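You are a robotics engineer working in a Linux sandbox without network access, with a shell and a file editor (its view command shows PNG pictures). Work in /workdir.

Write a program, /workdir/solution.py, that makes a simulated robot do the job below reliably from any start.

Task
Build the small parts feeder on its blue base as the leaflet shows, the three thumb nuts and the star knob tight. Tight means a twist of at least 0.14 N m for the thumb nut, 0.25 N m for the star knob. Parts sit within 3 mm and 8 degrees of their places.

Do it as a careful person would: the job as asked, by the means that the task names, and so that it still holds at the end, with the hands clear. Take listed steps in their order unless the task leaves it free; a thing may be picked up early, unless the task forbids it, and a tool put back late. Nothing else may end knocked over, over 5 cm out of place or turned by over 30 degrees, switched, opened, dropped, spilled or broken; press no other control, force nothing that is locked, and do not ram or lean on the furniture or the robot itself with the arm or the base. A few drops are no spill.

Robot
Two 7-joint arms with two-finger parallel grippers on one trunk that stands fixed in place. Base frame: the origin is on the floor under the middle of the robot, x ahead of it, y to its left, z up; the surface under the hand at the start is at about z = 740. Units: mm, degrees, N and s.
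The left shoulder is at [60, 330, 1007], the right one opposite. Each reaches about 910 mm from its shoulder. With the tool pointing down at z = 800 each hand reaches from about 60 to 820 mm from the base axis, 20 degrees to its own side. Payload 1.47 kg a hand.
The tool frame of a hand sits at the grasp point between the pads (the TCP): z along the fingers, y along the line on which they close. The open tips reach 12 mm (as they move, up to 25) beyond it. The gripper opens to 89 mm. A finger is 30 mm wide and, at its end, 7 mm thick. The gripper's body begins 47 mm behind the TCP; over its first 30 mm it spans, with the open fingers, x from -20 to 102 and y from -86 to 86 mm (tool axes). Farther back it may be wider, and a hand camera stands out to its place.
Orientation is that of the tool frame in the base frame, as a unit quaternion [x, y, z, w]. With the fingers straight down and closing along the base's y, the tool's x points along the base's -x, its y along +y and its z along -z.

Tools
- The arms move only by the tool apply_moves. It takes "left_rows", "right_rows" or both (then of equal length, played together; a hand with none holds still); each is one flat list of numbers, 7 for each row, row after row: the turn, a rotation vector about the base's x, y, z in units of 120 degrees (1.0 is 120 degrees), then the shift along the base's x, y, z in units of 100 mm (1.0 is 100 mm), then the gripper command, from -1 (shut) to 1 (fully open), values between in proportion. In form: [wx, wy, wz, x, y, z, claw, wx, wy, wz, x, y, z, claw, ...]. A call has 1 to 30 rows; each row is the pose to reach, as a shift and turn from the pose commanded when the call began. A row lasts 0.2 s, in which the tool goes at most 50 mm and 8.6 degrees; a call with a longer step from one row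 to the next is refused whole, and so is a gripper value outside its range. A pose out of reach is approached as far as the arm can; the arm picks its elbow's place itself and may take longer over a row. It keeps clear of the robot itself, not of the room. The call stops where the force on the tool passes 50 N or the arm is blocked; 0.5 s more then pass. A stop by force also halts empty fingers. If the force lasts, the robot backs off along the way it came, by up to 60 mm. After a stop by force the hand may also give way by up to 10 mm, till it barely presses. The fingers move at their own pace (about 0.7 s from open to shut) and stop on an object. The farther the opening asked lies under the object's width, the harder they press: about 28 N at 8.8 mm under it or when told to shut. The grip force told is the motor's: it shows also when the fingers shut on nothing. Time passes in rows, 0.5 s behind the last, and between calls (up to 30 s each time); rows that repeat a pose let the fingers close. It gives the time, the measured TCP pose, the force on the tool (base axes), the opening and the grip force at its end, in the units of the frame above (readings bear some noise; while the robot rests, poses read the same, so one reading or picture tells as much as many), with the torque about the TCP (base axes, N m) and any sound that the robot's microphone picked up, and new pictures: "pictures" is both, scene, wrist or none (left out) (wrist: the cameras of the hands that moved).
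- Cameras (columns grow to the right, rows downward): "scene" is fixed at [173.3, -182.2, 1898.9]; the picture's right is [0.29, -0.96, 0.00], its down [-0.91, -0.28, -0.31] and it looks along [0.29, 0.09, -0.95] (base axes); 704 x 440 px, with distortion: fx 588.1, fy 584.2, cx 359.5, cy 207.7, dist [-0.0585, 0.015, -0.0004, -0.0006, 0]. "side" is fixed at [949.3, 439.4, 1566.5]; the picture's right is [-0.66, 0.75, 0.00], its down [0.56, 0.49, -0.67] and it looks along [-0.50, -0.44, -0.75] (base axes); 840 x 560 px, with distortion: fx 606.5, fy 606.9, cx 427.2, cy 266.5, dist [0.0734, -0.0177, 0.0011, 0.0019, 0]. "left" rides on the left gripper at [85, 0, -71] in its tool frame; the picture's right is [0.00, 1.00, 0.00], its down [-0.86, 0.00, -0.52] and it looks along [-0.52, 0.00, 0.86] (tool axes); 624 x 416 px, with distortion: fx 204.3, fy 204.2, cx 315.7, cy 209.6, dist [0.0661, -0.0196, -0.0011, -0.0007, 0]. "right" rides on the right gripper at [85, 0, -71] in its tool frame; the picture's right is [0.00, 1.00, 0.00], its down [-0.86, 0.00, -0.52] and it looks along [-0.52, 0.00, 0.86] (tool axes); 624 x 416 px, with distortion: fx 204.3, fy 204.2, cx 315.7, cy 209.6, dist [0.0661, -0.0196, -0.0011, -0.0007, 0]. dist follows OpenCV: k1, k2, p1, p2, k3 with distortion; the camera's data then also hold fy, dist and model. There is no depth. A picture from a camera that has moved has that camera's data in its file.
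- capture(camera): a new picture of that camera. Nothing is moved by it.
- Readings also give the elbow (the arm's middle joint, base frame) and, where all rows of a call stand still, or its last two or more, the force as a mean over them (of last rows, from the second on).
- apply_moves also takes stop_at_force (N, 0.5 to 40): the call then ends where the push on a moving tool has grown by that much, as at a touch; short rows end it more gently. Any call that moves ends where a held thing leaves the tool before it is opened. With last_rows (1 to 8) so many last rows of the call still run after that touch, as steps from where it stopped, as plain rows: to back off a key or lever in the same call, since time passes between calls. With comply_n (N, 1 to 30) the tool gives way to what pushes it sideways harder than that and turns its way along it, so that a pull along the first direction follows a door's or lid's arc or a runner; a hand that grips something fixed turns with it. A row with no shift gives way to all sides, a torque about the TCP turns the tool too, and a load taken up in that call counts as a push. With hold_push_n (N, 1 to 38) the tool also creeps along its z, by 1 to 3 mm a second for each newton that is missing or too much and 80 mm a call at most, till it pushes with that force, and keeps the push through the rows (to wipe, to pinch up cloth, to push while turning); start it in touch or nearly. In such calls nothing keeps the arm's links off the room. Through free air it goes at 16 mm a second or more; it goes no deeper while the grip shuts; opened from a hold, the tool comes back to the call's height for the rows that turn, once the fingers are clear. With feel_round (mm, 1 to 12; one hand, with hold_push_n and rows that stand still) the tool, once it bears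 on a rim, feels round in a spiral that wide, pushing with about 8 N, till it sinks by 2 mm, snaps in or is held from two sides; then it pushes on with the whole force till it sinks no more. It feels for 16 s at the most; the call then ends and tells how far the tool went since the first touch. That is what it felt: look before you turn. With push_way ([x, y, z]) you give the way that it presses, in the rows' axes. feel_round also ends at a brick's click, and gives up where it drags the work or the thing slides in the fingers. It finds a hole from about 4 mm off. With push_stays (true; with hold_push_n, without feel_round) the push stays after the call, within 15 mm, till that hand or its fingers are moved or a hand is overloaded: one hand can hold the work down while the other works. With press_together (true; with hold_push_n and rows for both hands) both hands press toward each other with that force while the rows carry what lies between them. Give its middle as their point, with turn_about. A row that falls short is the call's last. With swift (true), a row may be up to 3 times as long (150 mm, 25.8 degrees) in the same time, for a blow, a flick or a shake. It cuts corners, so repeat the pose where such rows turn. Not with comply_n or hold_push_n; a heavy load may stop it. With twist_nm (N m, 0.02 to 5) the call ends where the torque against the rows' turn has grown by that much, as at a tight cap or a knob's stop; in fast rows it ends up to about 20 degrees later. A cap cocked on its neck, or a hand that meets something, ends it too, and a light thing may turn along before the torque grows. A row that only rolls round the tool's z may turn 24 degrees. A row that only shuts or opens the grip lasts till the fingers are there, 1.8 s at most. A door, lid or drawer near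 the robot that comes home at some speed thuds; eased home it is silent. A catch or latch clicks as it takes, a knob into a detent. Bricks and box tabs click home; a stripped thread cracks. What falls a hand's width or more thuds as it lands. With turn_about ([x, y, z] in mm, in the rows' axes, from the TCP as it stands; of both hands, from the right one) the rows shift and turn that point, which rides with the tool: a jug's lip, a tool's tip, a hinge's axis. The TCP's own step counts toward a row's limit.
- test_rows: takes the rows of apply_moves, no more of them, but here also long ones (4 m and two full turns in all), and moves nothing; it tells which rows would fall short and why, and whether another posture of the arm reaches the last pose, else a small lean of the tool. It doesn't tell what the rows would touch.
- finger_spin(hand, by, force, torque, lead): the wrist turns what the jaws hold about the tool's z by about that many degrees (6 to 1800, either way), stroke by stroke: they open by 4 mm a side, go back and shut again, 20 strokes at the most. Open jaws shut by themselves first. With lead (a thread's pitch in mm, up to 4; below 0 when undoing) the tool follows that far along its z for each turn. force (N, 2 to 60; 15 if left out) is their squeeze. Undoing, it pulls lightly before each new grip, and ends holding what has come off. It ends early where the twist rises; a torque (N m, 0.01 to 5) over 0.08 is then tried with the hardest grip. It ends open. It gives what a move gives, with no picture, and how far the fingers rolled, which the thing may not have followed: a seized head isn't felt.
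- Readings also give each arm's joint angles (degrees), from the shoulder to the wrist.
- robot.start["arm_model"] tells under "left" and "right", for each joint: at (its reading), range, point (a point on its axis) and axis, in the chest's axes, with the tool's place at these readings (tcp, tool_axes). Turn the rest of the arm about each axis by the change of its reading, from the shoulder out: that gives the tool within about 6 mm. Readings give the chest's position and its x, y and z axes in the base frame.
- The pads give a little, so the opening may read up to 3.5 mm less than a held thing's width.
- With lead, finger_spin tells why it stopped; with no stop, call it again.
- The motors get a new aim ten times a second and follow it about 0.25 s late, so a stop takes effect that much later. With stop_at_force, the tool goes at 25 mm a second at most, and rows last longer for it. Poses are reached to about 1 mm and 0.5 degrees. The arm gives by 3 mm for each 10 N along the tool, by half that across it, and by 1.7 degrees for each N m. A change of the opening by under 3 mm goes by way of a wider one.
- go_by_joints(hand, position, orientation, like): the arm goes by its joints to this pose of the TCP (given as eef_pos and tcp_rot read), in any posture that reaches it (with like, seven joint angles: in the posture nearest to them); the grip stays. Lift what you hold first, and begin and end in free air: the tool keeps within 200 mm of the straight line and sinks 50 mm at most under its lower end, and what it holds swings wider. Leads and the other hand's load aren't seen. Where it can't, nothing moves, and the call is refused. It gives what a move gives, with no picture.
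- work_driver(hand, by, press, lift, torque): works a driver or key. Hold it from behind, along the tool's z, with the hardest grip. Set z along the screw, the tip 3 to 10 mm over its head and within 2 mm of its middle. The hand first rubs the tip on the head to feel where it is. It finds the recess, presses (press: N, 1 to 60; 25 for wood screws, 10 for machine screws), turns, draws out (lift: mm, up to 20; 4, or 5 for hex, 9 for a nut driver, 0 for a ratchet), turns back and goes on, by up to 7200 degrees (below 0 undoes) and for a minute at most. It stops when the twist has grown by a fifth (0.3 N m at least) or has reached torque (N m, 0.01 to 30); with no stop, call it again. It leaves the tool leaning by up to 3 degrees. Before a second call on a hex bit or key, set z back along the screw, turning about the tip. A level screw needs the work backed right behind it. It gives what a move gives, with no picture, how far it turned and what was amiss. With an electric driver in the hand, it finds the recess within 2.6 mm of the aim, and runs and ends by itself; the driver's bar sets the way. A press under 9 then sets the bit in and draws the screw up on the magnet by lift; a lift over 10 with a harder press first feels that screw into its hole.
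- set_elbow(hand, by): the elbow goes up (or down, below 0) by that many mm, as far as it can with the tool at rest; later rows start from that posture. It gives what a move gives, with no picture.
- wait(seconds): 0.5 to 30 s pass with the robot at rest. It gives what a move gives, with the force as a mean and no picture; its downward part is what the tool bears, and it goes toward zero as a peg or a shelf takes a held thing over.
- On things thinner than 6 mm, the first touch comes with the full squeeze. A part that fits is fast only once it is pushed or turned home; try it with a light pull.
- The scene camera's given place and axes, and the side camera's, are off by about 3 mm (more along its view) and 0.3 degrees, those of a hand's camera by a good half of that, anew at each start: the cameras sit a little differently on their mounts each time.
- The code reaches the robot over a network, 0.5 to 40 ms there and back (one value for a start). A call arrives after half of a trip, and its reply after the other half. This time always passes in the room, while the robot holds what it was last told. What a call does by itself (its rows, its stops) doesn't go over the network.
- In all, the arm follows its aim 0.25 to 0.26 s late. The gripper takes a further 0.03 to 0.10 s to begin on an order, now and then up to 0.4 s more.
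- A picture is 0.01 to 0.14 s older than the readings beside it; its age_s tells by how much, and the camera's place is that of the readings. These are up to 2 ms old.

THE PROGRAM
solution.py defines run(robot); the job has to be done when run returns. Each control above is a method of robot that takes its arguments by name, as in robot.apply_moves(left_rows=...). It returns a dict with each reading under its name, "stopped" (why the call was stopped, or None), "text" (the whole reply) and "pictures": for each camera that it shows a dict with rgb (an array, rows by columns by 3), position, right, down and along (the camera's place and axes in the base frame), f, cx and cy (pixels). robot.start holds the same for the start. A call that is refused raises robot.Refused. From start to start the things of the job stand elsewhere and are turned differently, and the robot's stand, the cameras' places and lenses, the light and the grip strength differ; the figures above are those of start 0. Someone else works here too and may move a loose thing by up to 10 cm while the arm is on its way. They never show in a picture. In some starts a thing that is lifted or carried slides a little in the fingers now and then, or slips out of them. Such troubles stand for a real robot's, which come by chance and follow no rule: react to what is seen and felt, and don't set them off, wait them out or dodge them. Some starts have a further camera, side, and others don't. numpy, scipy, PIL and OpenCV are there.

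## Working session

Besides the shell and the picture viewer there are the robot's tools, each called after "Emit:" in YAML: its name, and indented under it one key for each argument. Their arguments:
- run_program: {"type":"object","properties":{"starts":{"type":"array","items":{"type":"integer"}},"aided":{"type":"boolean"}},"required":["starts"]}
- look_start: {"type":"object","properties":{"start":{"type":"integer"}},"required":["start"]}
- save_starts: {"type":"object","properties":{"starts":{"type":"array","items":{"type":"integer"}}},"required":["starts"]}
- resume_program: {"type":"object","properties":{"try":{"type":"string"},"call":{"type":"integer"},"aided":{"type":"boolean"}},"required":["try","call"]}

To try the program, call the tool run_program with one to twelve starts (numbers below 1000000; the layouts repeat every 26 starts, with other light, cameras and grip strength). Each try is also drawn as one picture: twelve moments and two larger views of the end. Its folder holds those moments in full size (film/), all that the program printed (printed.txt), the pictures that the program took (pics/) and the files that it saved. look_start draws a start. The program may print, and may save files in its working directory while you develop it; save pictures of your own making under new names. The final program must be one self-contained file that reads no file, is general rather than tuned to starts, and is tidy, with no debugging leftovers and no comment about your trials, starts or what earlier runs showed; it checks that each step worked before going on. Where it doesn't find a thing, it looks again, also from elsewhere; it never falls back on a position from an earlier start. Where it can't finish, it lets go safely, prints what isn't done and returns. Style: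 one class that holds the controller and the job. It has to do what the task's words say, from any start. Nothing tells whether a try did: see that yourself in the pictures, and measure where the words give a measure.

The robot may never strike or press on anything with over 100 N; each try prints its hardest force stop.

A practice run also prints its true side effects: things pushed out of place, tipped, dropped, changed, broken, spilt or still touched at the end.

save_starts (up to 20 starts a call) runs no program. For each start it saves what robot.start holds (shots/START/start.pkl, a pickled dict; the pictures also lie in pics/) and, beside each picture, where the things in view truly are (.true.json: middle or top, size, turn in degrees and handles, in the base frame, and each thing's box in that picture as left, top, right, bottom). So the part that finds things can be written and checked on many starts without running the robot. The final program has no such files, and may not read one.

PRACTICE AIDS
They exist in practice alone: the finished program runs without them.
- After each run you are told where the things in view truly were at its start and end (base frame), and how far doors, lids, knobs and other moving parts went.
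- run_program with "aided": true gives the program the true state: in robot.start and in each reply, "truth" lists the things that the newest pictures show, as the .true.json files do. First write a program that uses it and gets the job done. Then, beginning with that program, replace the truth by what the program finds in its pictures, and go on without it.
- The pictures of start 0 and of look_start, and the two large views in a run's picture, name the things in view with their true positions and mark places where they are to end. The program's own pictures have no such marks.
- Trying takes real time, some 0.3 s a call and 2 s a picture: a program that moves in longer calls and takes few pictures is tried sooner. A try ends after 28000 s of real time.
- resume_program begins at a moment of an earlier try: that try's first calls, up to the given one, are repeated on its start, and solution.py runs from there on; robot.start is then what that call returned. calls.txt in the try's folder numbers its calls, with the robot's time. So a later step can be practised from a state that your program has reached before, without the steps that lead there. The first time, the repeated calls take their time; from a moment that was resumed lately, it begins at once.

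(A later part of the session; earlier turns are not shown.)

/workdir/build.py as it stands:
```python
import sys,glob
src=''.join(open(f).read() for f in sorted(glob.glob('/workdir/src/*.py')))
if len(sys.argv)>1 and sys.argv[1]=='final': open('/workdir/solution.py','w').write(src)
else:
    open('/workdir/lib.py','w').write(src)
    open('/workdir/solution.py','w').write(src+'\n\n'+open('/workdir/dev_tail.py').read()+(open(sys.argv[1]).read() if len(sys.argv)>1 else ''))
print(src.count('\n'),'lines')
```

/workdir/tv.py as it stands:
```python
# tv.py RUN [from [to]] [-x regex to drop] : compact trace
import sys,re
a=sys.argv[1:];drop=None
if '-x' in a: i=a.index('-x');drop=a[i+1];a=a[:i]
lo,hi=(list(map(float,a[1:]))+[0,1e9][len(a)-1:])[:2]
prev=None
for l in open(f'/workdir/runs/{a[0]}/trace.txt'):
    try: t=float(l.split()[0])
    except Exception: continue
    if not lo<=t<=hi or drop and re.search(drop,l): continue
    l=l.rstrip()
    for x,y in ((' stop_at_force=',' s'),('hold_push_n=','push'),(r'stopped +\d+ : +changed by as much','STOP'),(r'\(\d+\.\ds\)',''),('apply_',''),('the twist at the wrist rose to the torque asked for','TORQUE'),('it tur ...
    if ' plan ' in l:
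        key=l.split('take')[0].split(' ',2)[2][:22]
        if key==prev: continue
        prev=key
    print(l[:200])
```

```bash
cd /workdir && cat src/m_motion.py src/n_look.py src/o_plan.py
```

```text
    # ------------------------------------------------------------ moving

    def note(self, reply):
        """Take in a reply's readings. A thing that has left the hand interrupts the work."""
        self.reading.update(reply)
        if self.held and ("left the tool" in str(reply["stopped"]) or not self.holding(self.held.grip)):
            thing, self.held, self.aim[self.hand] = self.held, None, self.tool()
            self.lose(thing, self.tool() @ thing.grasp)
            raise InterruptedError(f"the {thing.name} slipped out")
        return reply

    def holding(self, grip):
        return max(grip.width - 4, 1.2) < self.opening() < grip.width + 5

    def tool(self, hand=None):
        """The measured pose of a TCP, by default the working hand's."""
        hand = hand or self.hand
        return frame(Rotation.from_quat(self.reading[f"{hand}_tcp_rot"]).as_matrix(), self.reading[f"{hand}_eef_pos"])

    def joints(self, hand=None):
        return np.array(self.reading[f"{hand or self.hand}_joint angles"])

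    def opening(self, hand=None):
        return float(np.clip(self.reading[f"{hand or self.hand}_opening"], 0, OPEN))

    def send(self, path, **options):
        """Play a list of tool poses. True if nothing stopped it."""
        hand = self.hand
        for first in range(0, len(path), 30):
            rows = [[*step[3:] / 120, *step[:3] / 100, 2 * self.claw[hand] / OPEN - 1]
                    for step in (difference(goal, self.aim[hand]) for goal in path[first:first + 30])]
            reply = self.note(self.robot.apply_moves(**{f"{hand}_rows": np.ravel(rows).tolist()}, **options))
            self.aim[hand] = path[first:first + 30][-1]
            if reply["stopped"] or "hold_push_n" in options or "comply_n" in options:
                self.aim[hand] = self.tool()
            if reply["stopped"]:
                return False
        return True

    def glide(self, goal, step=30, **options):
        """Move the tool along a straight line, so many mm a row. True if nothing stopped it."""
        start = self.aim[self.hand]
        change = difference(goal, start)
        count = int(max(norm(change[:3]) / step, norm(change[3:]) / 8)) + 1
        return self.send([between(start, goal, (i + 1) / count) for i in range(count)], **options)

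    def shift(self, way, step=30, **options):
        return self.glide(shifted(self.aim[self.hand], way), step, **options)

    def stay(self, rows=1, **options):
        return self.send([self.aim[self.hand]] * rows, **options)

    def set_claw(self, opening):
        self.claw[self.hand] = float(np.clip(opening, 0, OPEN))
        self.stay()

    def roll_to(self, goal, step, **options):
        """Let the fingers open or shut, then roll the tool to a pose, so many degrees a row. True if nothing stopped it."""
        start = self.aim[self.hand]
        angle = bearing(goal[:3, :2].T @ start[:3, 0])
        rolls = np.linspace(angle - np.clip(angle, -6, 6), 0, int(abs(angle) / step) + 2)
        try:
            return self.send([start] + [goal @ pose(yaw=roll) for roll in rolls], **options)
        except self.robot.Refused:
            self.stay()
            return self.glide(goal, **options)

    def settle(self, goal, tolerance):
        """Correct the tool's place until it reads as at the goal; the joints stick a little."""
        for _ in range(3):
            error = goal[:3, 3] - self.tool()[:3, 3]
            if norm(error) > tolerance:
                self.shift(np.clip(0.7 * error, -3, 3))

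    def swing_to(self, goal, joints):
        """Go to a pose by the joints, or else straight if it is near. True if the hand got there."""
        try:
            reply = self.note(self.robot.go_by_joints(
                hand=self.hand, position=goal[:3, 3].tolist(), like=joints.tolist(),
                orientation=Rotation.from_matrix(goal[:3, :3]).as_quat().tolist()))
        except self.robot.Refused:
            return np.abs(joints - self.joints()).max() < 25 and self.glide(goal, 10)
        self.aim[self.hand] = self.tool() if reply["stopped"] else goal
        return not reply["stopped"]

    # ------------------------------------------------------------ keeping clear

    def solids(self, *but):
        """The solids of all known things that are not in the hand, but for those given."""
        return [s for thing in self.others(*but) for s in moved(thing.model.solids, thing.pose)]

    def others(self, *but):
        return [thing for thing in self.things if not thing.lost and not any(thing is other for other in (self.held, *but))]

    def cloud(self, *but):
        """A search tree of points on those things."""
        return cKDTree(np.vstack([np.zeros((1, 3))] + [apply(thing.pose, thing.model.cloud) for thing in self.others(*but)]))

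    def load_balls(self):
        """Balls that cover the working hand and what it holds, in the tool frame."""
        balls = hand_balls(max(self.opening(), self.claw[self.hand]))
        if not self.held:
            return balls
        points = apply(self.held.grasp, self.held.model.cloud)
        points = points[np.unique(points // 12, axis=0, return_index=True)[1]]
        return np.vstack([balls, np.c_[points, np.full(len(points), 7)]])

    def room(self, joints, balls, cloud):
        """The least distance of the working arm, with those balls on its tool, from everything else."""
        bends, tool = skeleton(self.hand, joints)
        load, arm = np.c_[apply(tool, balls[:, :3]), balls[:, 3]], arm_balls(bends)
        other = arm_balls(skeleton(OTHER[self.hand], self.joints(OTHER[self.hand]))[0])
        own = np.vstack([load, arm])
        nearest = np.minimum(cloud.query(own[:, :3], distance_upper_bound=150)[0], own[:, 2] - FLOOR)
        return min(least_gap(np.vstack([load, arm[-5:]]), np.vstack([TRUNK, other])), (nearest - own[:, 3]).min())

    def free_way(self, start, end, balls, cloud):
        """Whether the joints can go evenly from one posture to another."""
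        count = int(np.abs(end - start) @ (12, 10, 8, 9, 4, 5, 2) / 18) + 3
        way = np.linspace(start, end, count)
        needed = min(15, self.room(start, balls, cloud) - 2, self.room(end, balls, cloud) - 2)
        tips = np.array([skeleton(self.hand, joints)[1][:3, 3] for joints in way])
        if norm(tips - np.linspace(tips[0], tips[-1], count)).max() > 170 or tips[:, 2].min() < tips[[0, -1], 2].min() - 40:
            return False
        return all(self.room(joints, balls, cloud) >= needed for joints in way[1:-1])

    def routes(self, goal):
        """Lists of poses that lead to a goal, the short ones first."""
        here, side = self.aim[self.hand], -SIDE[self.hand]
        top = max(here[2, 3], goal[2, 3])

        def above(place, height, back=0):
            return shifted(place, (*unit(SHOULDER[self.hand] - place[:3, 3])[:2] * back, height - place[2, 3]))

        yield [goal]
        for lift, back in ((20, 0), (70, 0), (70, 50), (140, 0), (140, 80)):
            first, second = above(here, top + lift, back), above(goal, top + lift, back)
            yield from ([first, goal], [second, goal], [above(between(here, goal, 0.5), top + lift, back), goal], [first, second, goal])
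        for home in (facing_out(380, 250 * side, 1060), facing_out(450, 330 * side, 1120, 30), PARK[self.hand]):
            first, second = above(here, here[2, 3] + 90, 40), above(goal, goal[2, 3] + 90, 40)
            yield from ([home, goal], [first, home, goal], [home, second, goal], [first, home, second, goal])

    def free_route(self, goal, balls, cloud):
        """The poses and postures of the shortest free route to a goal, or None."""
        for route in self.routes(goal) if posture(self.hand, goal) is not None else ():
            way = [self.joints()] + [posture(self.hand, place) for place in route]
            if all(joints is not None for joints in way) and all(self.free_way(*leg, balls, cloud) for leg in zip(way, way[1:])):
                return list(zip(route, way[1:]))
        return None

    def travel(self, goal, tries=3):
        """Go to a pose through free air, if need be from a little higher. True if the hand got there."""
        balls, cloud = self.load_balls(), self.cloud()
        for left in reversed(range(tries)):
            route = self.free_route(goal, balls, cloud)
            if route and all(self.swing_to(*stop) for stop in route):
                return True
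            if route or left:
                self.shift((0, 0, 30), stop_at_force=15)
        return False

    def hover_over(self, place):
        """The lowest pose over another at which the hand and its load are in free air."""
        balls, cloud = self.load_balls(), self.cloud()
        best = (-np.inf, raised(place, 30))
        for height in range(30, 260, 12):
            joints = posture(self.hand, raised(place, height))
            room = -np.inf if joints is None else self.room(joints, balls, cloud)
            if room > best[0]:
                best = room, raised(place, height)
            if room > 14:
                break
        return best[1]

    def rise(self):
        self.glide(self.hover_over(self.aim[self.hand]))

    def use(self, hand):
        """Let a hand do the work from now on, with the other one out of the way."""
        if hand != self.hand:
            self.park()
            self.hand = hand

    def park(self):
        if norm(self.aim[self.hand][:3, 3] - PARK[self.hand][:3, 3]) > 5 and not self.travel(PARK[self.hand]):
            raise RuntimeError(f"the {self.hand} hand finds no free way back")

    # ------------------------------------------------------------ looking

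    def picture(self, camera):
        """A raw view, with the solids of the robot that may cover parts of it."""
        view = bare_view(camera, self.robot.capture(camera=camera)["pictures"][camera])
        if camera in HANDS:
            view.given = shifted(view.given, self.tool(camera)[:3, 3] - (view.given @ inverse(HAND_CAMERA))[:3, 3])
        view.pose, view.covers = view.given @ self.mounts[camera], []
        for hand in HANDS:
            view.covers += moved(gripper(round(self.opening(hand)))[:10 if hand == camera else None], self.tool(hand))
            bends = skeleton(hand, self.joints(hand))[0]
            view.covers += [ring(0, 85, (-50, norm(b - a) + 50), "white", frame(swing((0, 0, 1), b - a), a))
                            for a, b in zip(bends, bends[1:]) if hand != camera]
        return view

    def snap(self):
        """A view from the working hand, once it rests."""
        self.stay()
        return develop(self.picture(self.hand), self.tints[self.hand])

    def sweep(self, places):
        """Raw views from places given for the left hand; the right one takes their mirror images."""
        views = []
        for hand in (self.hand, OTHER[self.hand]):
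            self.use(hand)
            for x, y, tilt in places:
                for z in range(945, 1100, 50):
                    place = facing_out(x, -SIDE[hand] * y, z, tilt)
                    joints = posture(hand, place)
                    if joints is not None and self.room(joints, self.load_balls(), self.cloud()) > 25 and self.travel(place):
                        self.stay()
                        views.append(self.picture(hand))
                        break
        self.park()
        return views + [self.picture(camera) for camera in self.mounts if camera not in HANDS]

    def overview(self, aside=0):
        """New views of the whole table."""
        near, far = self.area[0, 0] + 130 + aside, min(self.area[0, 0] + 330 + aside, 690)
        views = self.sweep([(near, 400 - aside, 0), (far, 400 - aside, 22), (far, 130 - aside, 22), (near, 130 - aside, 0)])
        return [develop(view, self.tints[view.camera]) for view in views]

    def look_at(self, thing, count):
        """Close views of a thing from directions well apart."""
        point, points = apply(thing.pose, thing.model.centre), apply(thing.pose, surface_points(thing.model, 24))
        self.claw[self.hand] = OPEN
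        balls, cloud, blockers, views = self.load_balls(), self.cloud(), self.solids(thing), []
        places, costs = map(np.array, zip(*vantages(self.hand, point, max(105 + thing.model.radius, FLOOR + 105 - point[2]))))
        eyes = (places @ HAND_CAMERA)[:, :3, 3]
        for _ in range(count):
            here, options = self.aim[self.hand], []
            guesses = costs + norm(places[:, :3, 3] - here[:3, 3]) / 300 + angle_between(places[:, :3, 0], here[:3, 0]) / 70
            for view in views:
                guesses += np.maximum(55 - angle_between(eyes - point, view.pose[:3, 3] - point), 0) / 8
            for index in np.argsort(guesses):
                joints = posture(self.hand, places[index])
                if joints is not None and self.room(joints, balls, cloud) > 18:
                    covered = hidden(blockers + moved(gripper(OPEN)[:10], places[index]), points, eyes[index]).mean()
                    options.append((guesses[index] + 5 * covered + strain(joints) / 3 + np.abs(joints - self.joints()).max() / 120, index))
                if len(options) == 30:
                    break
            if any(self.travel(places[index], 1 + rank // 2) for rank, (_, index) in enumerate(sorted(options)[:4])):
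                views.append(self.snap())
        return views

    def spot(self, name, views, area, count=1, heights=(0,)):
        """New things of one kind that the views may show, the likeliest first."""
        model, others, found, things = SHAPES[name], self.solids(), [], []
        for spot in likely_spots(model, views, area, others, count + 9, heights):
            found.append(find_at(model, spot, views, others))
            things = []
            for place, quality in sorted(found, key=lambda pair: -pair[1]):
                if all(norm(apply(place, model.centre) - apply(other.pose, model.centre)) > 0.6 * model.radius for other in things):
                    things.append(new_thing(name, grounded(model, place), quality))
            if len(found) > count and sum(thing.quality > 0.95 for thing in things) >= count:
                break
        return things

    def calibrate(self, views):
        """Correct the mounts of the hands' cameras, and the place of the base, by views of it from all round."""
        close = []
        for hand in (self.hand, OTHER[self.hand]):
            self.use(hand)
            target = apply(self.base.pose, (0, 0, 34))
            outward = pose(yaw=bearing(target - SHOULDER[hand]))
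            for yaw, tilt, reach in ((-130, 0, 230), (-45, -15, 200), (45, -15, 230), (130, 0, 200)):
                for extra, farther in itertools.product((0, -15, -30), (0, 40)):
                    turned = outward @ pose(pitch=extra) @ pose(yaw=180 + yaw) @ pose(pitch=tilt) @ DOWN
                    place = shifted(turned, target - apply(turned @ HAND_CAMERA, (0, 0, reach + farther)))
                    joints = posture(hand, place)
                    if joints is not None and self.room(joints, self.load_balls(), self.cloud()) > 5 and self.travel(place):
                        close.append(self.snap())
                        break
        model = self.base.model
        starts = spread_over(self.base.pose[None, :3, :3], np.zeros(3),
                             grid_over(self.base.pose[:2, 3] + [(-20, -20), (20, 20)], 2, TABLE).reshape(-1, 3))
        start = starts[rate(model, starts, close, 2).argmax()].astype(float)
        self.base.pose = refine(model, start, close, (4, 3, 2, 1.5, 1, 0.7, 0.7), (20, 20, 0.1, 0.2, 0.2, 20), mounts=self.mounts)
        fixed = [view for view in views if view.camera not in HANDS]
        refine(model, self.base.pose, fixed, (12, 8, 5, 3, 2, 1), (0.01,) * 6, mounts=self.mounts)
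        for view in views:
            view.pose = view.given @ self.mounts[view.camera]
        return close

    def survey(self):
        """Find the table, the base, the fixtures and all parts."""
        self.use(OTHER[self.hand])
        views = self.sweep([(340, 400, 0), (400, 130, 15)])
        self.tints = {camera: np.median([table_colour(view) for view in views if view.camera == camera], 0) for camera in self.mounts}
        views = [develop(view, self.tints[view.camera]) for view in views]
        self.area = table_span(views)
        for name in ("feeder base", "leaflet"):
            self.things += self.spot(name, views, self.area)[:1]
        self.base = self.things[0]
        views = self.calibrate(views) + self.overview()
        self.area = table_span(views)
        self.things[1:] = []
        self.things += self.spot("leaflet", views, self.area)[:1]
        doubtful = []
        for name in SEARCH_ORDER:
            count, area, heights = max(1, sum(step.name == name for step in STEPS)), self.area, (0,)
            if name == "clamp washer":
                area, heights = (self.named("holders")[0].pose @ WASHER_POST)[:2, 3] + [(-8, -8), (8, 8)], (16,)
            found = self.spot(name, views, area, count, heights)
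            found += [new_thing(name, self.base.pose, 0) for _ in range(count + 1)]
            self.things += found[:count]
            doubtful += [thing for thing in found[:count] if name in PARTS
                         and thing.quality < max(PARTS[name].sure, found[count].quality + 0.25)]
        for thing in doubtful:
            thing.lost = True

    def named(self, name):
        return [thing for thing in self.things if thing.name == name]

    def match(self, thing, views, *more):
        """How well views agree with a thing's pose, and how much of it they show past the other things and more solids."""
        total, shown = judge(thing.model, thing.pose, views, self.solids(thing) + list(more), 0.8)
        return total / (shown + 0.1), shown

    def gone(self, thing, views, *more):
        quality, shown = self.match(thing, views, *more)
        return shown > 0.6 and quality < 0.1

    def audit(self, views, point):
        """Mark the loose parts round a point as lost that the views show to be gone from their places."""
        for thing in self.loose():
            if not (thing.lost or thing.checked) and norm(thing.pose[:3, 3] - point) < 150 + thing.model.radius:
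                thing.lost = self.gone(thing, views)

    def lose(self, thing, place):
        """Note that a thing has fallen from a pose, and where it would land."""
        points, others = surface_points(thing.model, 200), self.solids(thing)
        while lowest(thing.model, place) > TABLE + 2 and (distance(others, apply(place, points)) < 0).mean() < 0.02:
            place = raised(place, -3)
        thing.pose, thing.lost = place, True

    def inspect(self, thing):
        """Look closely at a thing and correct its pose, or mark it as lost. Gives the views."""
        model, views = thing.model, self.look_at(thing, 2 + (thing.lost or lean(thing.pose) > 9 or thing.name == "thumb nut"))
        place, thing.quality = find_at(model, apply(thing.pose, anchor_of(model)), views, self.solids(thing), thing.pose)
        thing.lost, thing.checked = thing.quality < PARTS[thing.name].sure, True
        if not thing.lost and thing is self.base:
            self.move_feeder(grounded(model, place) @ inverse(thing.pose))
        elif not thing.lost:
            thing.pose = squared(model, grounded(model, place))
        return views

    def locate(self, thing):
        """Make sure of a loose thing's pose; where it is gone, search near by and then everywhere."""
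        last, views = thing.pose, self.inspect(thing)
        self.audit(views, last[:3, 3])
        for aside in (None, 0, 60, -40):
            if not thing.lost:
                return
            area = np.clip(last[:2, 3] + [(-160, -160), (160, 160)], *self.area) if aside is None else self.area
            views = views if aside is None else self.overview(aside)
            for guess in self.spot(thing.name, views, area, 1, self.levels(area)):
                if thing.lost and guess.quality > PARTS[thing.name].sure / 3:
                    change = guess.pose @ inverse(thing.pose)
                    for moving in self.feeder() if thing is self.base else [thing]:
                        moving.pose = change @ moving.pose
                    self.use(self.nearest_hand(thing.pose))
                    self.inspect(thing)
        if thing.lost:
            raise RuntimeError(f"the {thing.name} is not to be found")

    def levels(self, area):
        """The heights above the table at which a loose thing may rest in an area."""
        tops = {"feeder base": 34, "drive plate": 7, "feeder bowl": 4}
        return [0] + [thing.pose[2, 3] + tops[thing.name] - TABLE for thing in self.feeder()
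                      if thing.name in tops and norm(np.clip(thing.pose[:2, 3], *area) - thing.pose[:2, 3]) < 80]

    def feeder(self):
        return [self.base] + [thing for thing in self.things if thing.step]

    def track(self, carrier, views, *more):
        """Correct the place of the whole feeder by views of one of its large parts."""
        place = refine(carrier.model, carrier.pose, views, (2.5, 1.5, 1, 0.7), (0.7, 0.7, 0.02, 0.02, 0.02, 0.5),
                       self.solids(carrier) + list(more))
        self.move_feeder(place @ inverse(carrier.pose))

    def move_feeder(self, change):
        for thing in self.feeder():
            thing.pose = change @ thing.pose

    def nearest_hand(self, place):
        return min(HANDS, key=lambda hand: norm(place[:3, 3] - SHOULDER[hand]) - 60 * (hand == self.hand))

    # ------------------------------------------------------------ planning

    def effort(self, hand, tool, grip, cloud):
        """What it costs a hand to work at a pose, and how wide it may open there; None if it cannot."""
        tips = lowest_tip(tool, grip.width)
        joints = posture(hand, tool) if lowest_corner(tool) > TABLE + 6 and tips > TABLE + 0.45 else None
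        ready = tool @ pose(z=-BACK_OFF)
        if joints is None or posture(hand, ready) is None or posture(hand, raised(ready, 70)) is None:
            return None
        arm = arm_balls(skeleton(hand, joints)[0])
        if (np.minimum(cloud.query(arm[:, :3])[0], arm[:, 2] - TABLE) - arm[:, 3]).min() < 5:
            return None
        balls = hand_balls(OPEN)
        if least_gap(np.vstack([np.c_[apply(tool, balls[:, :3]), balls[:, 3]], arm[-5:]]), TRUNK) < 10:
            return None
        cost = strain(joints) / 2 + 1 / (0.5 + tips - TABLE) + 5 * sum(
            name == hand and norm(difference(tool, place)) < 20 for name, place in self.failures)
        points, options = apply(inverse(tool), cloud.data[norm(cloud.data - apply(tool, (0, 0, -90))) < 200]), []
        back = np.array([0, 0, BACK_OFF])
        passed = np.vstack([points + way for way in (0, back / 2, back, back - 25 * tool[2, :3], back - 60 * tool[2, :3])])
        shut = finger_room(grip.width, points)
        for gap in (7, 4, 2.5) if shut > 0.4 else ():
            room = min(shut, finger_room(grip.width + 2 * gap, passed))
            if room > 0.4:
                options.append((cost + 4 / (0.5 + room) + 4 / gap, grip.width + 2 * gap))
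            if room > min(3, shut - 0.1):
                break
        return Record(cost=min(options)[0], opening=min(options)[1], joints=joints, tool=tool) if options else None

    def pickups(self, thing, grip, cloud):
        """The ways to take a thing by a grip, one for each hand that can."""
        tool, own = thing.pose @ grip.pose, apply(inverse(grip.pose), thing.model.cloud)
        for hand in HANDS if workable(tool) else ():
            take = self.effort(hand, tool, grip, cloud)
            if take and finger_room(take.opening, np.vstack([own, own + (0, 0, BACK_OFF)])) > 0.5:
                cost = grip.cost + take.cost + 6 * abs(tool[2, 1]) + 0.7 * (hand != self.hand)
                yield Record(hand=hand, grip=grip, take=take, cost=cost)

    def plan_fit(self, thing, seat, *but):
        """The best way to take a thing straight to its seat, or None."""
        cloud, known, best = self.cloud(thing, *but), {}, None
        short = 0 if PARTS[thing.name].thread else PARTS[thing.name].short
        for grip in sorted((grip for grip in PARTS[thing.name].grips if grip.fits), key=lambda grip: grip.cost):
            if best and grip.cost > best.grip.cost and grip.cost + 4 > best.cost:
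                break
            for move, place in itertools.product(self.pickups(thing, grip, cloud), alike(thing.model, seat)):
                tool = raised(place, short) @ grip.pose
                key = (move.hand, *tool.round(1).ravel())
                if key not in known:
                    known[key] = self.effort(move.hand, tool, grip, cloud)
                best = cheaper(best, move, known[key], place, True)
        return best

    def free_spots(self, thing, cloud, hand):
        """Bare places on the table for a hand to put a thing, in reach of the hand nearest to the base; and their costs."""
        grid = grid_over(self.area + np.outer((1, -1), (1, 1)) * (35 + thing.model.radius / 2), 10, TABLE).reshape(-1, 3)
        room = cKDTree(cloud.data[:, :2]).query(grid[:, :2])[0] - 0.9 * thing.model.radius
        builder = min(HANDS, key=lambda name: norm(SHOULDER[name] - self.base.pose[:3, 3]))
        own, other = (norm((grid - SHOULDER[name])[:, :2]) for name in (hand, builder))
        costs = 120 / np.maximum(room, 1) + (norm(grid - thing.pose[:3, 3]) + norm(grid - self.base.pose[:3, 3])) / 400
        costs += np.maximum(own - 680, 0) / 30 + np.maximum(other - 620, 0) / 30
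        usable = np.flatnonzero((room > 12) & (np.minimum(own, other) > 230) & (own < 830) & (other < 690))
        spots = []
        for index in usable[np.argsort(costs[usable])]:
            if len(spots) < 14 and all(norm(grid[index] - spot) > 60 for spot, _ in spots):
                spots.append((grid[index], costs[index]))
        return spots

    def releases(self, thing, as_it_lies):
        """Grips with poses over the origin in which they can let a thing go, and their costs, the cheapest
        first. These leave it upright or nearer to that, or else as it lies now."""
        now, flat, found = lean(thing.pose), flattened(thing.pose), []
        for grip in (grip for grip in PARTS[thing.name].grips if workable(thing.pose @ grip.pose)):
            turns = [(pose(pitch=tilt * sign) @ pose(yaw=-grip.yaw), tilt % 90 / 10 + 20 * (tilt > 45))
                     for tilt in PARTS[thing.name].leans for sign in (1, -1) if tilt == 0 < sign or 0 < tilt < now - 40]
            for place, cost in [(flat, 0)] if as_it_lies else turns:
                tool = place @ grip.pose
                if workable(tool):
                    rest = 0.5 - lowest(thing.model, place)
                    height = max(rest, 1.5 - lowest_tip(tool, grip.width), 7 - lowest_corner(tool))
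                    cost += (height - rest) / 1.5 + 2 * (2 + tool[2, 2] + (thing.pose @ grip.pose)[2, 2])
                    found += [(cost, grip, raised(place, height))] * int(height < rest + 6)
        return sorted(found, key=lambda release: release[0] + release[1].cost)

    def plan_rest(self, thing, *but):
        """The best way to put a thing on a free spot, or None. If it cannot be raised from
        where it lies, it is moved and turned so that it can."""
        cloud, best = self.cloud(thing, *but), None
        spots = {hand: self.free_spots(thing, cloud, hand) for hand in HANDS}

        @functools.cache
        def leads_on(x, y, yaw):
            there = new_thing(thing.name, pose(x, y, yaw=yaw) @ flattened(thing.pose), 0)
            there.pose = raised(there.pose, TABLE - lowest(thing.model, there.pose))
            return any(move.cost < 12 for _, grip, _ in self.releases(there, False) for move in self.pickups(there, grip, cloud))

        for as_it_lies in (False, True)[:1 + int(lean(thing.pose) > 9)]:
            for cost, grip, place in [] if best else self.releases(thing, as_it_lies):
                if best and cost + grip.cost + 8 > best.cost:
                    break
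                for move in self.pickups(thing, grip, cloud):
                    for (spot, toll), yaw in itertools.product(spots[move.hand], ROUND):
                        promising = best is None or cost + move.cost + toll + 2.5 < best.cost
                        if promising and (not as_it_lies or leads_on(*spot[:2], yaw)):
                            goal = pose(*spot, yaw=yaw) @ place
                            best = cheaper(best, move, self.effort(move.hand, goal @ grip.pose, grip, cloud), goal, False, cost + toll)
        return best
```

```bash
cd /workdir && python3 tv.py 012_start4 | grep -n -i -A30 "pick thumb" | head -90
```

```text
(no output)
```

```bash
cd /workdir && cat tv.py; python3 tv.py 012_start4 | grep -n -i "nut\|twist" | head -70 | cut -c1-220
```

```text
# tv.py RUN [from [to]] [-x regex to drop] : compact trace
import sys,re
a=sys.argv[1:];drop=None
if '-x' in a: i=a.index('-x');drop=a[i+1];a=a[:i]
lo,hi=(list(map(float,a[1:]))+[0,1e9][len(a)-1:])[:2]
prev=None
for l in open(f'/workdir/runs/{a[0]}/trace.txt'):
    try: t=float(l.split()[0])
    except Exception: continue
    if not lo<=t<=hi or drop and re.search(drop,l): continue
    l=l.rstrip()
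    for x,y in ((' stop_at_force=',' s'),('hold_push_n=','push'),(r'stopped +\d+ : +changed by as much','STOP'),(r'\(\d+\.\ds\)',''),('apply_',''),('the twist at the wrist rose to the torque asked for','TORQUE'),('it turns too hard, or the strokes slip, at about','SLIP'),('fingers rolled:','roll'),(r'-0\.(?=[ \]])','0'),(r'\.(?=[ \]])',''),(' +',' '),(r'\[ ','['),(', ',' '),('spring pack','spring'),('thumb nut','nut'),('feeder bowl','bowl'),('centre cone','cone'),('drive ',''),('magnet ',''),(r'^ ?(\d+)\.\d',r'\1')): l=re.sub(x,y,l)
    if ' plan ' in l:
        key=l.split('take')[0].split(' ',2)[2][:22]
        if key==prev: continue
        prev=key
    print(l[:200])
14:94 #72 spot nut q1.78[299.4 -208.3 748.0 y-34.1 t0.0]; q1.43[229.4 68.0 740.0 y163.9 t0.0] 
83:435 #296 plan nut FIT left c2.8 w19 take[299.4 -208.3 779.3 y-64.1 t180.0] o33 leave[513.9 -137.6 872.3 y-30.7 t179.9] o33 goal[513.9 -137.6 841.0 y-0.7 t0.1] 
84:446 #305 inspect nut left 3v q1.40[298.7 -208.4 748.0 y-9.6 t0.0] truth d[-0.3 -0.3 0.4] y-81.0 t0 
85:446 #305 plan nut FIT left c2.9 w19 take[298.7 -208.4 779.3 y-69.6 t180.0] o33 leave[513.9 -137.6 872.3 y-30.7 t179.9] o33 goal[513.9 -137.6 841.0 y29.3 t0.1] 
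86:459 #315 lose nut[298.8 -208.1 745.6 y-9.5 t0.1] 
87:479 #329 inspect nut right 3v q1.76[297.9 -209.7 748.0 y-9.0 t0.0] truth d[0 0.3 0.4] y-95.0 t0 
88:479 #329 plan nut FIT left c3.4 w19 take[297.9 -209.7 779.3 y-69.0 t180.0] o33 leave[513.9 -137.6 872.3 y-30.7 t179.9] o33 goal[513.9 -137.6 841.0 y29.3 t0.1] 
89:500 #340 inspect nut left 3v q1.82[298.0 -209.8 748.0 y-9.0 t0.0] truth d[0 0.3 0.4] y-95.0 t0 
90:500 #340 plan nut FIT left c2.7 w19 take[298.0 -209.8 779.3 y-69.0 t180.0] o33 leave[513.9 -137.6 872.3 y-30.7 t179.9] o33 goal[513.9 -137.6 841.0 y29.3 t0.1] 
91:512 #349 pick nut True o19.3 g22.9 F[-0.3 0.1 -0.7] held d[-0.2 0.4 -0.4] t0/0 
98:532 #364 twist_nm=0.1 [513.8 -137.1 872.1] F [1.1 0.6 -0.1] o 19.3 T0.04 g21.6 j-21.3 [514.0 -137.0 854.0] y70.0 base[([456.0 -130.0] -90.0)]
99:537 #366 twist_nm=0.1 [513.9 -137.0 871.9] F [0.3 -0.2 0.3] o 19.3 T0.01 g22.8 j-21.5 [514.0 -137.0 853.0] y-50.0 base[([456.0 -130.0] -90.0)]
100:542 #368 twist_nm=0.1 [513.8 -137.2 871.7] F [0.5 0.0 -0.3] o 19.0 T0.02 g21.8 j-21.4 [514.0 -137.0 853.0] y-170.0 base[([456.0 -130.0] -90.0)]
101:547 #370 twist_nm=0.1 [513.6 -137.2 871.7] F [0.5 0.7 0.2] o 19.2 T0.0 g22.5 j-20.8 [514.0 -137.0 853.0] y69.0 base[([456.0 -130.0] -90.0)]
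102:551 #372 twist_nm=0.1 [513.6 -137.0 872.3] F [0.7 1.5 3.0] o 19.2 T-0.01 g22.0 j-21.0 [514.0 -137.0 852.0] y-51.0 base[([456.0 -130.0] -90.0)]
103:556 #374 twist_nm=0.1 [514.1 -137.4 872.1] F [0.0 -0.5 2.4] o 19.4 T-0.02 g21.8 j-21.2 [514.0 -137.0 852.0] y-171.0 base[([456.0 -130.0] -90.0)]
104:561 #376 twist_nm=0.1 [513.9 -136.9 872.2] F [0.6 0.4 1.6] o 19.1 T0.01 g22.8 j-21.5 [514.0 -137.0 852.0] y69.0 base[([456.0 -130.0] -90.0)]
105:566 #378 twist_nm=0.1 [513.8 -137.0 872.1] F [0.3 -0.6 0.6] o 19.2 T-0.01 g22.4 j-20.7 [514.0 -137.0 851.0] y-51.0 base[([456.0 -130.0] -90.0)]
106:570 #380 twist_nm=0.1 [513.7 -136.9 871.9] F [0.3 -0.4 0.1] o 19.3 T-0.07 g21.0 j-21.0 [514.0 -137.0 851.0] y-171.0 base[([456.0 -130.0] -90.0)]
107:575 #382 twist_nm=0.1 [513.5 -136.9 872.2] F [-0.1 -0.1 0.2] o 19.0 T0.0 g22.1 j-21.2 [514.0 -137.0 851.0] y69.0 base[([456.0 -130.0] -90.0)]
108:580 #384 twist_nm=0.1 [513.8 -137.3 872.1] F [-0.7 -0.2 2.5] o 19.2 T-0.02 g22.2 j-21.6 [514.0 -137.0 850.0] y-51.0 base[([456.0 -130.0] -90.0)]
109:584 #386 twist_nm=0.1 [513.6 -136.7 871.9] F [0.9 0.0 0.3] o 19.0 T0.03 g21.2 j-20.7 [514.0 -137.0 850.0] y-171.0 base[([456.0 -130.0] -90.0)]
110:589 #388 twist_nm=0.1 [513.8 -137.2 871.7] F [0.1 -0.7 -0.7] o 19.1 T-0.02 g21.3 j-21.0 [514.0 -137.0 850.0] y68.0 base[([456.0 -130.0] -90.0)]
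111:594 #390 twist_nm=0.1 [513.7 -137.1 871.3] F [0.1 -0.4 0.7] o 19.5 T0.05 g22.4 j-21.3 [514.0 -137.0 849.0] y-52.0 base[([456.0 -130.0] -90.0)]
112:599 #392 twist_nm=0.1 [513.4 -137.1 871.7] F [0.1 1.7 0.5] o 19.0 T-0.02 g21.7 j-20.7 [514.0 -137.0 849.0] y-172.0 base[([456.0 -130.0] -90.0)]
113:603 #394 twist_nm=0.1 [513.5 -137.3 871.4] F [0.3 0.1 -0.3] o 19.4 T0.0 g21.5 j-20.9 [514.0 -137.0 849.0] y68.0 base[([456.0 -130.0] -90.0)]
114:608 #396 twist_nm=0.1 [513.6 -136.8 872.6] F [0.3 0.2 2.1] o 19.1 T0.03 g22.4 j-21.1 [514.0 -137.0 848.0] y-52.0 base[([456.0 -130.0] -90.0)]
115:613 #398 twist_nm=0.1 [514.0 -137.1 872.4] F [1.1 1.3 0.3] o 19.3 T-0.02 g20.1 j67.6 [514.0 -137.0 848.0] y-65.0 base[([456.0 -130.0] -90.0)] stopped 4 : the torque grew by the amount asked
116:616 #400 twist_nm=0.17500000000000002 [513.5 -137.3 871.9] F [0.7 0.7 0.5] o 19.3 T0.07 g22.7 j26.4 [514.0 -137.0 848.0] y-73.0 base[([456.0 -130.0] -90.0)]
117:626 #402 twist_nm=0.1 [513.2 -137.5 872.8] F [0.1 0.5 -0.2] o 19.1 T-0.07 g22.5 j90.4 [514.0 -137.0 848.0] y-72.0 base[([456.0 -130.0] -90.0)] stopped 3 : the torque grew by the amount asked
118:629 #404 twist_nm=0.17500000000000002 [513.7 -137.0 871.9] F [-1.8 0.9 1.1] o 19.4 T0.08 g22.6 j26.4 [514.0 -137.0 848.0] y-75.0 base[([456.0 -130.0] -90.0)]
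119:639 #406 twist_nm=0.1 [514.0 -136.8 871.5] F [-0.3 1.0 -0.9] o 19.0 T-0.07 g22.4 j90.7 [514.0 -137.0 848.0] y-74.0 base[([456.0 -130.0] -90.0)] stopped 3 : the torque grew by the amount asked
120:642 #408 twist_nm=0.17500000000000002 [513.9 -137.2 872.1] F [0.3 0.7 0.5] o 19.2 T0.1 g23.3 j27.1 [514.0 -137.0 848.0] y-77.0 base[([456.0 -130.0] -90.0)]
121:653 #410 twist_nm=0.1 [514.0 -136.8 872.5] F [0.4 1.8 -0.4] o 19.2 T-0.05 g21.7 j90.8 [514.0 -137.0 848.0] y-76.0 base[([456.0 -130.0] -90.0)] stopped 3 : the torque grew by the amount asked
122:655 #412 twist_nm=0.17500000000000002 [513.7 -137.1 871.9] F [0.4 0.2 -0.2] o 19.2 T0.1 g23.0 j27.0 [514.0 -137.0 848.0] y-79.0 base[([456.0 -130.0] -90.0)]
123:666 #414 twist_nm=0.1 [514.4 -136.4 872.1] F [0.8 0.5 0.3] o 19.3 T0.08 g21.2 j91.8 [514.0 -137.0 848.0] y-78.0 base[([456.0 -130.0] -90.0)] stopped 3 : the torque grew by the amount asked
124:668 #416 twist_nm=0.17500000000000002 [513.9 -137.1 872.2] F [-0.6 -0.8 0.6] o 19.1 T0.09 g22.8 j27.4 [514.0 -137.0 848.0] y-80.0 base[([456.0 -130.0] -90.0)]
125:678 #418 twist_nm=0.1 [513.5 -137.0 872.6] F [0.6 0.2 -0.2] o 19.3 T-0.06 g21.0 j90.0 [514.0 -137.0 848.0] y-79.0 base[([456.0 -130.0] -90.0)] stopped 3 : the torque grew by the amount asked
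126:681 #420 twist_nm=0.17500000000000002 [514.3 -137.6 872.0] F [-0.3 0.0 0.0] o 19.3 T0.1 g22.8 j27.5 [514.0 -137.0 848.0] y-81.0 base[([456.0 -130.0] -90.0)]
127:690 #422 twist_nm=0.1 [514.3 -136.3 872.0] F [1.0 1.1 1.0] o 19.2 T-0.03 g20.8 j91.2 [514.0 -137.0 848.0] y-80.0 base[([456.0 -130.0] -90.0)] stopped 3 : the torque grew by the amount asked
128:693 #424 twist_nm=0.17500000000000002 [513.9 -137.2 872.2] F [-0.3 -0.6 -1.3] o 19.1 T0.09 g23.0 j27.5 [514.0 -137.0 848.0] y-82.0 base[([456.0 -130.0] -90.0)]
129:703 #426 twist_nm=0.1 [513.9 -136.8 872.4] F [0.5 1.2 1.3] o 19.0 T-0.02 g21.2 j90.3 [514.0 -137.0 848.0] y-81.0 base[([456.0 -130.0] -90.0)] stopped 3 : the torque grew by the amount asked
130:705 #428 twist_nm=0.17500000000000002 [514.0 -137.3 872.0] F [-0.7 -1.3 0.9] o 19.3 T0.1 g22.8 j28.0 [514.0 -137.0 848.0] y-83.0 base[([456.0 -130.0] -90.0)]
131:715 #430 twist_nm=0.1 [514.1 -136.8 872.0] F [-0.5 1.4 0.6] o 19.1 T-0.02 g20.8 j91.1 [514.0 -137.0 848.0] y-82.0 base[([456.0 -130.0] -90.0)] stopped 3 : the torque grew by the amount asked
132:718 #432 twist_nm=0.17500000000000002 [513.7 -136.9 872.2] F [-0.1 -0.2 0.7] o 19.2 T0.06 g23.0 j28.1 [514.0 -137.0 848.0] y-84.0 base[([456.0 -130.0] -90.0)]
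133:728 #434 twist_nm=0.1 [513.9 -137.2 872.1] F [1.4 0.2 0.3] o 18.8 T-0.02 g20.6 j91.0 [514.0 -137.0 848.0] y-83.0 base[([456.0 -130.0] -90.0)] stopped 3 : the torque grew by the amount asked
134:731 #436 twist_nm=0.17500000000000002 [514.1 -137.2 871.9] F [-0.3 -0.9 1.1] o 19.3 T0.07 g22.4 j28.2 [514.0 -137.0 848.0] y-85.0 base[([456.0 -130.0] -90.0)]
135:742 #438 twist_nm=0.1 [513.7 -136.9 872.5] F [-0.3 0.7 0.0] o 19.1 T-0.07 g21.1 j91.1 [514.0 -137.0 848.0] y-84.0 base[([456.0 -130.0] -90.0)] stopped 3 : the torque grew by the amount asked
136:745 #440 twist_nm=0.17500000000000002 [514.3 -136.9 872.1] F [-0.4 0.0 0.2] o 19.4 T0.07 g22.4 j28.2 [514.0 -137.0 848.0] y-86.0 base[([456.0 -130.0] -90.0)]
137:755 #442 twist_nm=0.1 [514.2 -136.6 872.1] F [1.0 0.9 0.6] o 19.4 T-0.06 g21.1 j90.8 [514.0 -137.0 848.0] y-85.0 base[([456.0 -130.0] -90.0)] stopped 3 : the torque grew by the amount asked
138:758 #444 twist_nm=0.17500000000000002 [513.8 -136.9 872.0] F [0.0 0.4 0.7] o 19.4 T0.07 g22.9 j28.6 [514.0 -137.0 848.0] y-87.0 base[([456.0 -130.0] -90.0)]
139:768 #446 twist_nm=0.1 [514.1 -136.8 872.3] F [-1.0 -0.2 -0.6] o 19.3 T0.01 g21.5 j92.0 [514.0 -137.0 848.0] y-86.0 base[([456.0 -130.0] -90.0)] stopped 3 : the torque grew by the amount asked
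141:784 #458 seated nut True q1.53 off[-0.5 1 0.1 0 0 0 ] truth d[-0.4 0.3 0.4] y-86.0 t0 ==== 
```

```bash
cd /workdir && for s in 27 13 21 6 8; do echo == $s; grep "twist_nm" runs/012_start$s/trace.txt | grep -B1 -A0 "stopped\|twist_nm=0.17\|twist_nm=0.31" | sed -e 's/apply_//; s/F \[[^]]*\]//; s/the torque grew by the amount asked/STOP/' | cut -c1-190; done; cat resume.py
```

```text
== 27
  450.3 #294     twist_nm=0.1 [434.5, -150.9, 871.0]  o 19.4 T0.02 g24.0 j97.4 [435.0, -151.0, 848.0] y-53.0 base[([492.0, -161.0], 87.0)]   
  455.0 #296     twist_nm=0.1 [434.6, -151.1, 872.6]  o 19.2 T-0.01 g22.3 j-6.3 [434.0, -151.0, 848.0] y-64.0 base[([492.0, -161.0], 87.0)] stopped  4 : STOP  
  457.8 #298     twist_nm=0.17500000000000002 [434.5, -150.9, 871.6]  o 19.4 T-0.05 g24.9 j15.4 [435.0, -151.0, 848.0] y-75.0 base[([492.0, -161.0], 87.0)] stopped  15 : STOP  
--
  718.0 #472     twist_nm=0.1 [487.9, -159.9, 932.2]  o 41.8 T0.02 g24.4 j-56.7 [434.0, -151.0, 848.0] y-74.0 base[([492.0, -161.0], 87.0)]   
  723.1 #474     twist_nm=0.1 [487.5, -159.7, 933.2]  o 38.3 T-0.06 g14.6 j16.7 [435.0, -151.0, 848.0] y-74.0 base[([492.0, -161.0], 87.0)] stopped  7 : STOP  
  727.3 #476     twist_nm=0.3125 [488.5, -160.3, 932.8]  o 38.3 T-0.11 g20.2 j56.7 [435.0, -151.0, 848.0] y-74.0 base[([492.0, -161.0], 87.0)] stopped  12 : STOP  
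== 13
  449.9 #308     twist_nm=0.1 [533.0, -33.1, 872.3]  o 19.4 T-0.01 g25.2 j-109.6 [533.0, -33.0, 849.0] y-17.0 base[([535.0, 25.0], -174.0)]   
  454.8 #310     twist_nm=0.1 [534.2, -32.7, 872.1]  o 19.2 T0.01 g25.0 j-81.8 [534.0, -33.0, 848.0] y-112.0 base[([535.0, 25.0], -174.0)] stopped  8 : STOP  
  459.2 #312     twist_nm=0.17500000000000002 [532.7, -32.8, 871.5]  o 19.4 T-0.01 g26.2 j1.9 [534.0, -33.0, 848.0] y-120.0 base[([535.0, 25.0], -174.0)] stopped  5 : STOP  
--
  747.0 #496     twist_nm=0.1 [535.2, 20.6, 932.0]  o 42.0 T0.06 g25.3 j-96.2 [534.0, -33.0, 848.0] y-120.0 base[([535.0, 25.0], -174.0)]   
  752.1 #498     twist_nm=0.1 [535.1, 20.7, 932.7]  o 38.2 T-0.03 g12.6 j-22.0 [534.0, -33.0, 848.0] y-120.0 base[([535.0, 25.0], -174.0)] stopped  7 : STOP  
  756.3 #500     twist_nm=0.3125 [534.3, 20.6, 933.0]  o 38.2 T-0.14 g25.5 j18.8 [534.0, -34.0, 848.0] y-120.0 base[([535.0, 25.0], -174.0)] stopped  12 : STOP  
== 21
  452.5 #312     twist_nm=0.1 [452.8, -47.7, 871.8]  o 19.1 T-0.02 g27.6 j-22.1 [453.0, -48.0, 849.0] y-11.0 base[([511.0, -53.0], 93.0)]   
  457.6 #314     twist_nm=0.1 [453.4, -48.6, 872.7]  o 19.3 T-0.01 g26.6 j1.9 [453.0, -48.0, 848.0] y-101.0 base[([511.0, -53.0], 93.0)] stopped  8 : STOP  
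  462.2 #316     twist_nm=0.17500000000000002 [453.7, -48.2, 872.5]  o 19.4 T0.03 g28.1 j53.2 [453.0, -48.0, 848.0] y-119.0 base[([511.0, -53.0], 93.0)] stopped  20 : STOP  
--
  854.5 #568     twist_nm=0.1 [506.9, -52.6, 931.7]  o 41.6 T-0.02 g27.7 j-59.0 [453.0, -49.0, 848.0] y-118.0 base[([511.0, -53.0], 93.0)]   
  859.6 #570     twist_nm=0.1 [506.2, -52.7, 931.7]  o 37.8 T-0.09 g16.6 j15.4 [453.0, -49.0, 848.0] y-118.0 base[([511.0, -53.0], 93.0)] stopped  7 : STOP  
  863.7 #572     twist_nm=0.3125 [506.6, -52.8, 932.9]  o 38.4 T-0.12 g28.2 j54.5 [453.0, -48.0, 848.0] y-118.0 base[([511.0, -53.0], 93.0)] stopped  13 : STOP  
== 6
  443.6 #300     twist_nm=0.1 [557.3, -136.6, 871.4]  o 19.3 T-0.04 g27.4 j-20.8 [557.0, -136.0, 849.0] y160.0 base[([500.0, -130.0], -89.0)]   
  448.4 #302     twist_nm=0.1 [557.1, -135.5, 871.7]  o 19.3 T-0.09 g27.7 j4.4 [558.0, -136.0, 848.0] y58.0 base[([500.0, -130.0], -89.0)] stopped  8 : STOP  
  453.0 #304     twist_nm=0.17500000000000002 [557.3, -136.6, 872.0]  o 19.1 T0.12 g27.9 j35.6 [558.0, -137.0, 848.0] y52.0 base[([500.0, -130.0], -89.0)]   
  464.1 #306     twist_nm=0.1 [556.9, -137.4, 872.1]  o 19.0 T-0.03 g26.0 j96.8 [558.0, -136.0, 848.0] y54.0 base[([500.0, -130.0], -89.0)] stopped  4 : STOP  
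  466.7 #308     twist_nm=0.17500000000000002 [556.8, -136.6, 872.2]  o 19.4 T0.13 g28.0 j36.0 [558.0, -136.0, 848.0] y50.0 base[([500.0, -130.0], -89.0)]   
  478.2 #310     twist_nm=0.1 [557.3, -136.7, 872.3]  o 19.2 T-0.06 g25.8 j97.8 [558.0, -136.0, 848.0] y51.0 base[([500.0, -130.0], -89.0)] stopped  3 : STOP  
  480.8 #312     twist_nm=0.17500000000000002 [557.8, -136.4, 871.9]  o 19.1 T0.15 g27.7 j35.8 [558.0, -136.0, 848.0] y48.0 base[([500.0, -130.0], -89.0)]   
--
  761.0 #494     twist_nm=0.1 [504.1, -129.8, 931.9]  o 41.7 T0.05 g27.6 j-55.8 [558.0, -137.0, 848.0] y49.0 base[([500.0, -130.0], -89.0)]   
  766.0 #496     twist_nm=0.1 [503.7, -130.9, 931.5]  o 38.0 T-0.08 g13.6 j17.7 [557.0, -137.0, 848.0] y49.0 base[([500.0, -130.0], -89.0)] stopped  7 : STOP  
  770.2 #498     twist_nm=0.3125 [503.6, -130.7, 932.1]  o 38.1 T-0.14 g27.8 j56.1 [558.0, -136.0, 848.0] y49.0 base[([500.0, -130.0], -89.0)] stopped  13 : STOP  
== 8
  467.0 #317     twist_nm=0.1 [546.9, -80.0, 873.5]  o 19.3 T-0.02 g27.3 j93.7 [547.0, -79.0, 848.0] y-103.0 base[([489.0, -73.0], -90.0)]   
  471.8 #319     twist_nm=0.1 [547.1, -79.7, 874.5]  o 19.1 T-0.04 g26.6 j-8.5 [547.0, -80.0, 848.0] y-111.0 base[([489.0, -73.0], -90.0)] stopped  3 : STOP  
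  474.7 #321     twist_nm=0.17500000000000002 [545.8, -79.6, 873.2]  o 19.3 T-0.07 g28.4 j20.3 [547.0, -80.0, 848.0] y-124.0 base[([489.0, -73.0], -90.0)] stopped  17 : STOP  
--
  852.7 #589     twist_nm=0.1 [493.1, -72.0, 931.0]  o 41.6 T0.05 g27.2 j80.1 [547.0, -80.0, 848.0] y-124.0 base[([489.0, -73.0], -90.0)]   
  858.0 #591     twist_nm=0.1 [493.4, -72.8, 932.0]  o 38.0 T-0.07 g16.7 j3.7 [547.0, -79.0, 848.0] y-123.0 base[([489.0, -73.0], -90.0)] stopped  7 : STOP  
  862.5 #593     twist_nm=0.3125 [493.6, -73.0, 930.8]  o 38.3 T-0.15 g27.5 j-37.7 [547.0, -79.0, 848.0] y-123.0 base[([489.0, -73.0], -90.0)] stopped  13 : STOP  
# python3 resume.py RUN INDEX [extra.py]: dev solution.py that restores the state logged at that capture (resume at call INDEX+1)
import subprocess,sys,base64,zlib,pickle
subprocess.run(['python3','/workdir/build.py'])
from lg import *
L=load(sys.argv[1]);i=int(sys.argv[2]);st=L[i]['state']
if os.environ.get('MOUNTS'): st['mounts']=pickle.load(open(os.environ['MOUNTS'],'rb'))
blob=base64.b64encode(zlib.compress(pickle.dumps(st))).decode()
open('/workdir/solution.py','a').write(f'''
import base64, zlib
STATE = pickle.loads(zlib.decompress(base64.b64decode("{blob}")))
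def restore(robot):
    rec = Rec(robot); rec.start = dict(STATE['reading'], pictures=STATE['mounts'])
    b = CUR['b'] = FeederBuilder(rec)
    for k, v in STATE.items():
        if k not in ('things', 'held', 'reading'): setattr(b, k, v)
    b.things = [Record(**t, model=SHAPES[t['name']]) for t in STATE['things']]
    for t in b.things: t.step = None if t.step is None else STEPS[t.step]
    b.base = b.things[0]; b.held = None if STATE['held'] is None else b.things[STATE['held']]
    return b
def run(robot):
    b = restore(robot)
    try: main(b)
    except Exception: say(traceback.format_exc()); print(traceback.format_exc()[-600:])
    say('END')
def main(b):
    b.survey = lambda: None; b.build()
'''+(open(sys.argv[3]).read() if len(sys.argv)>3 else ''))
print('resume at call',i+1)
```

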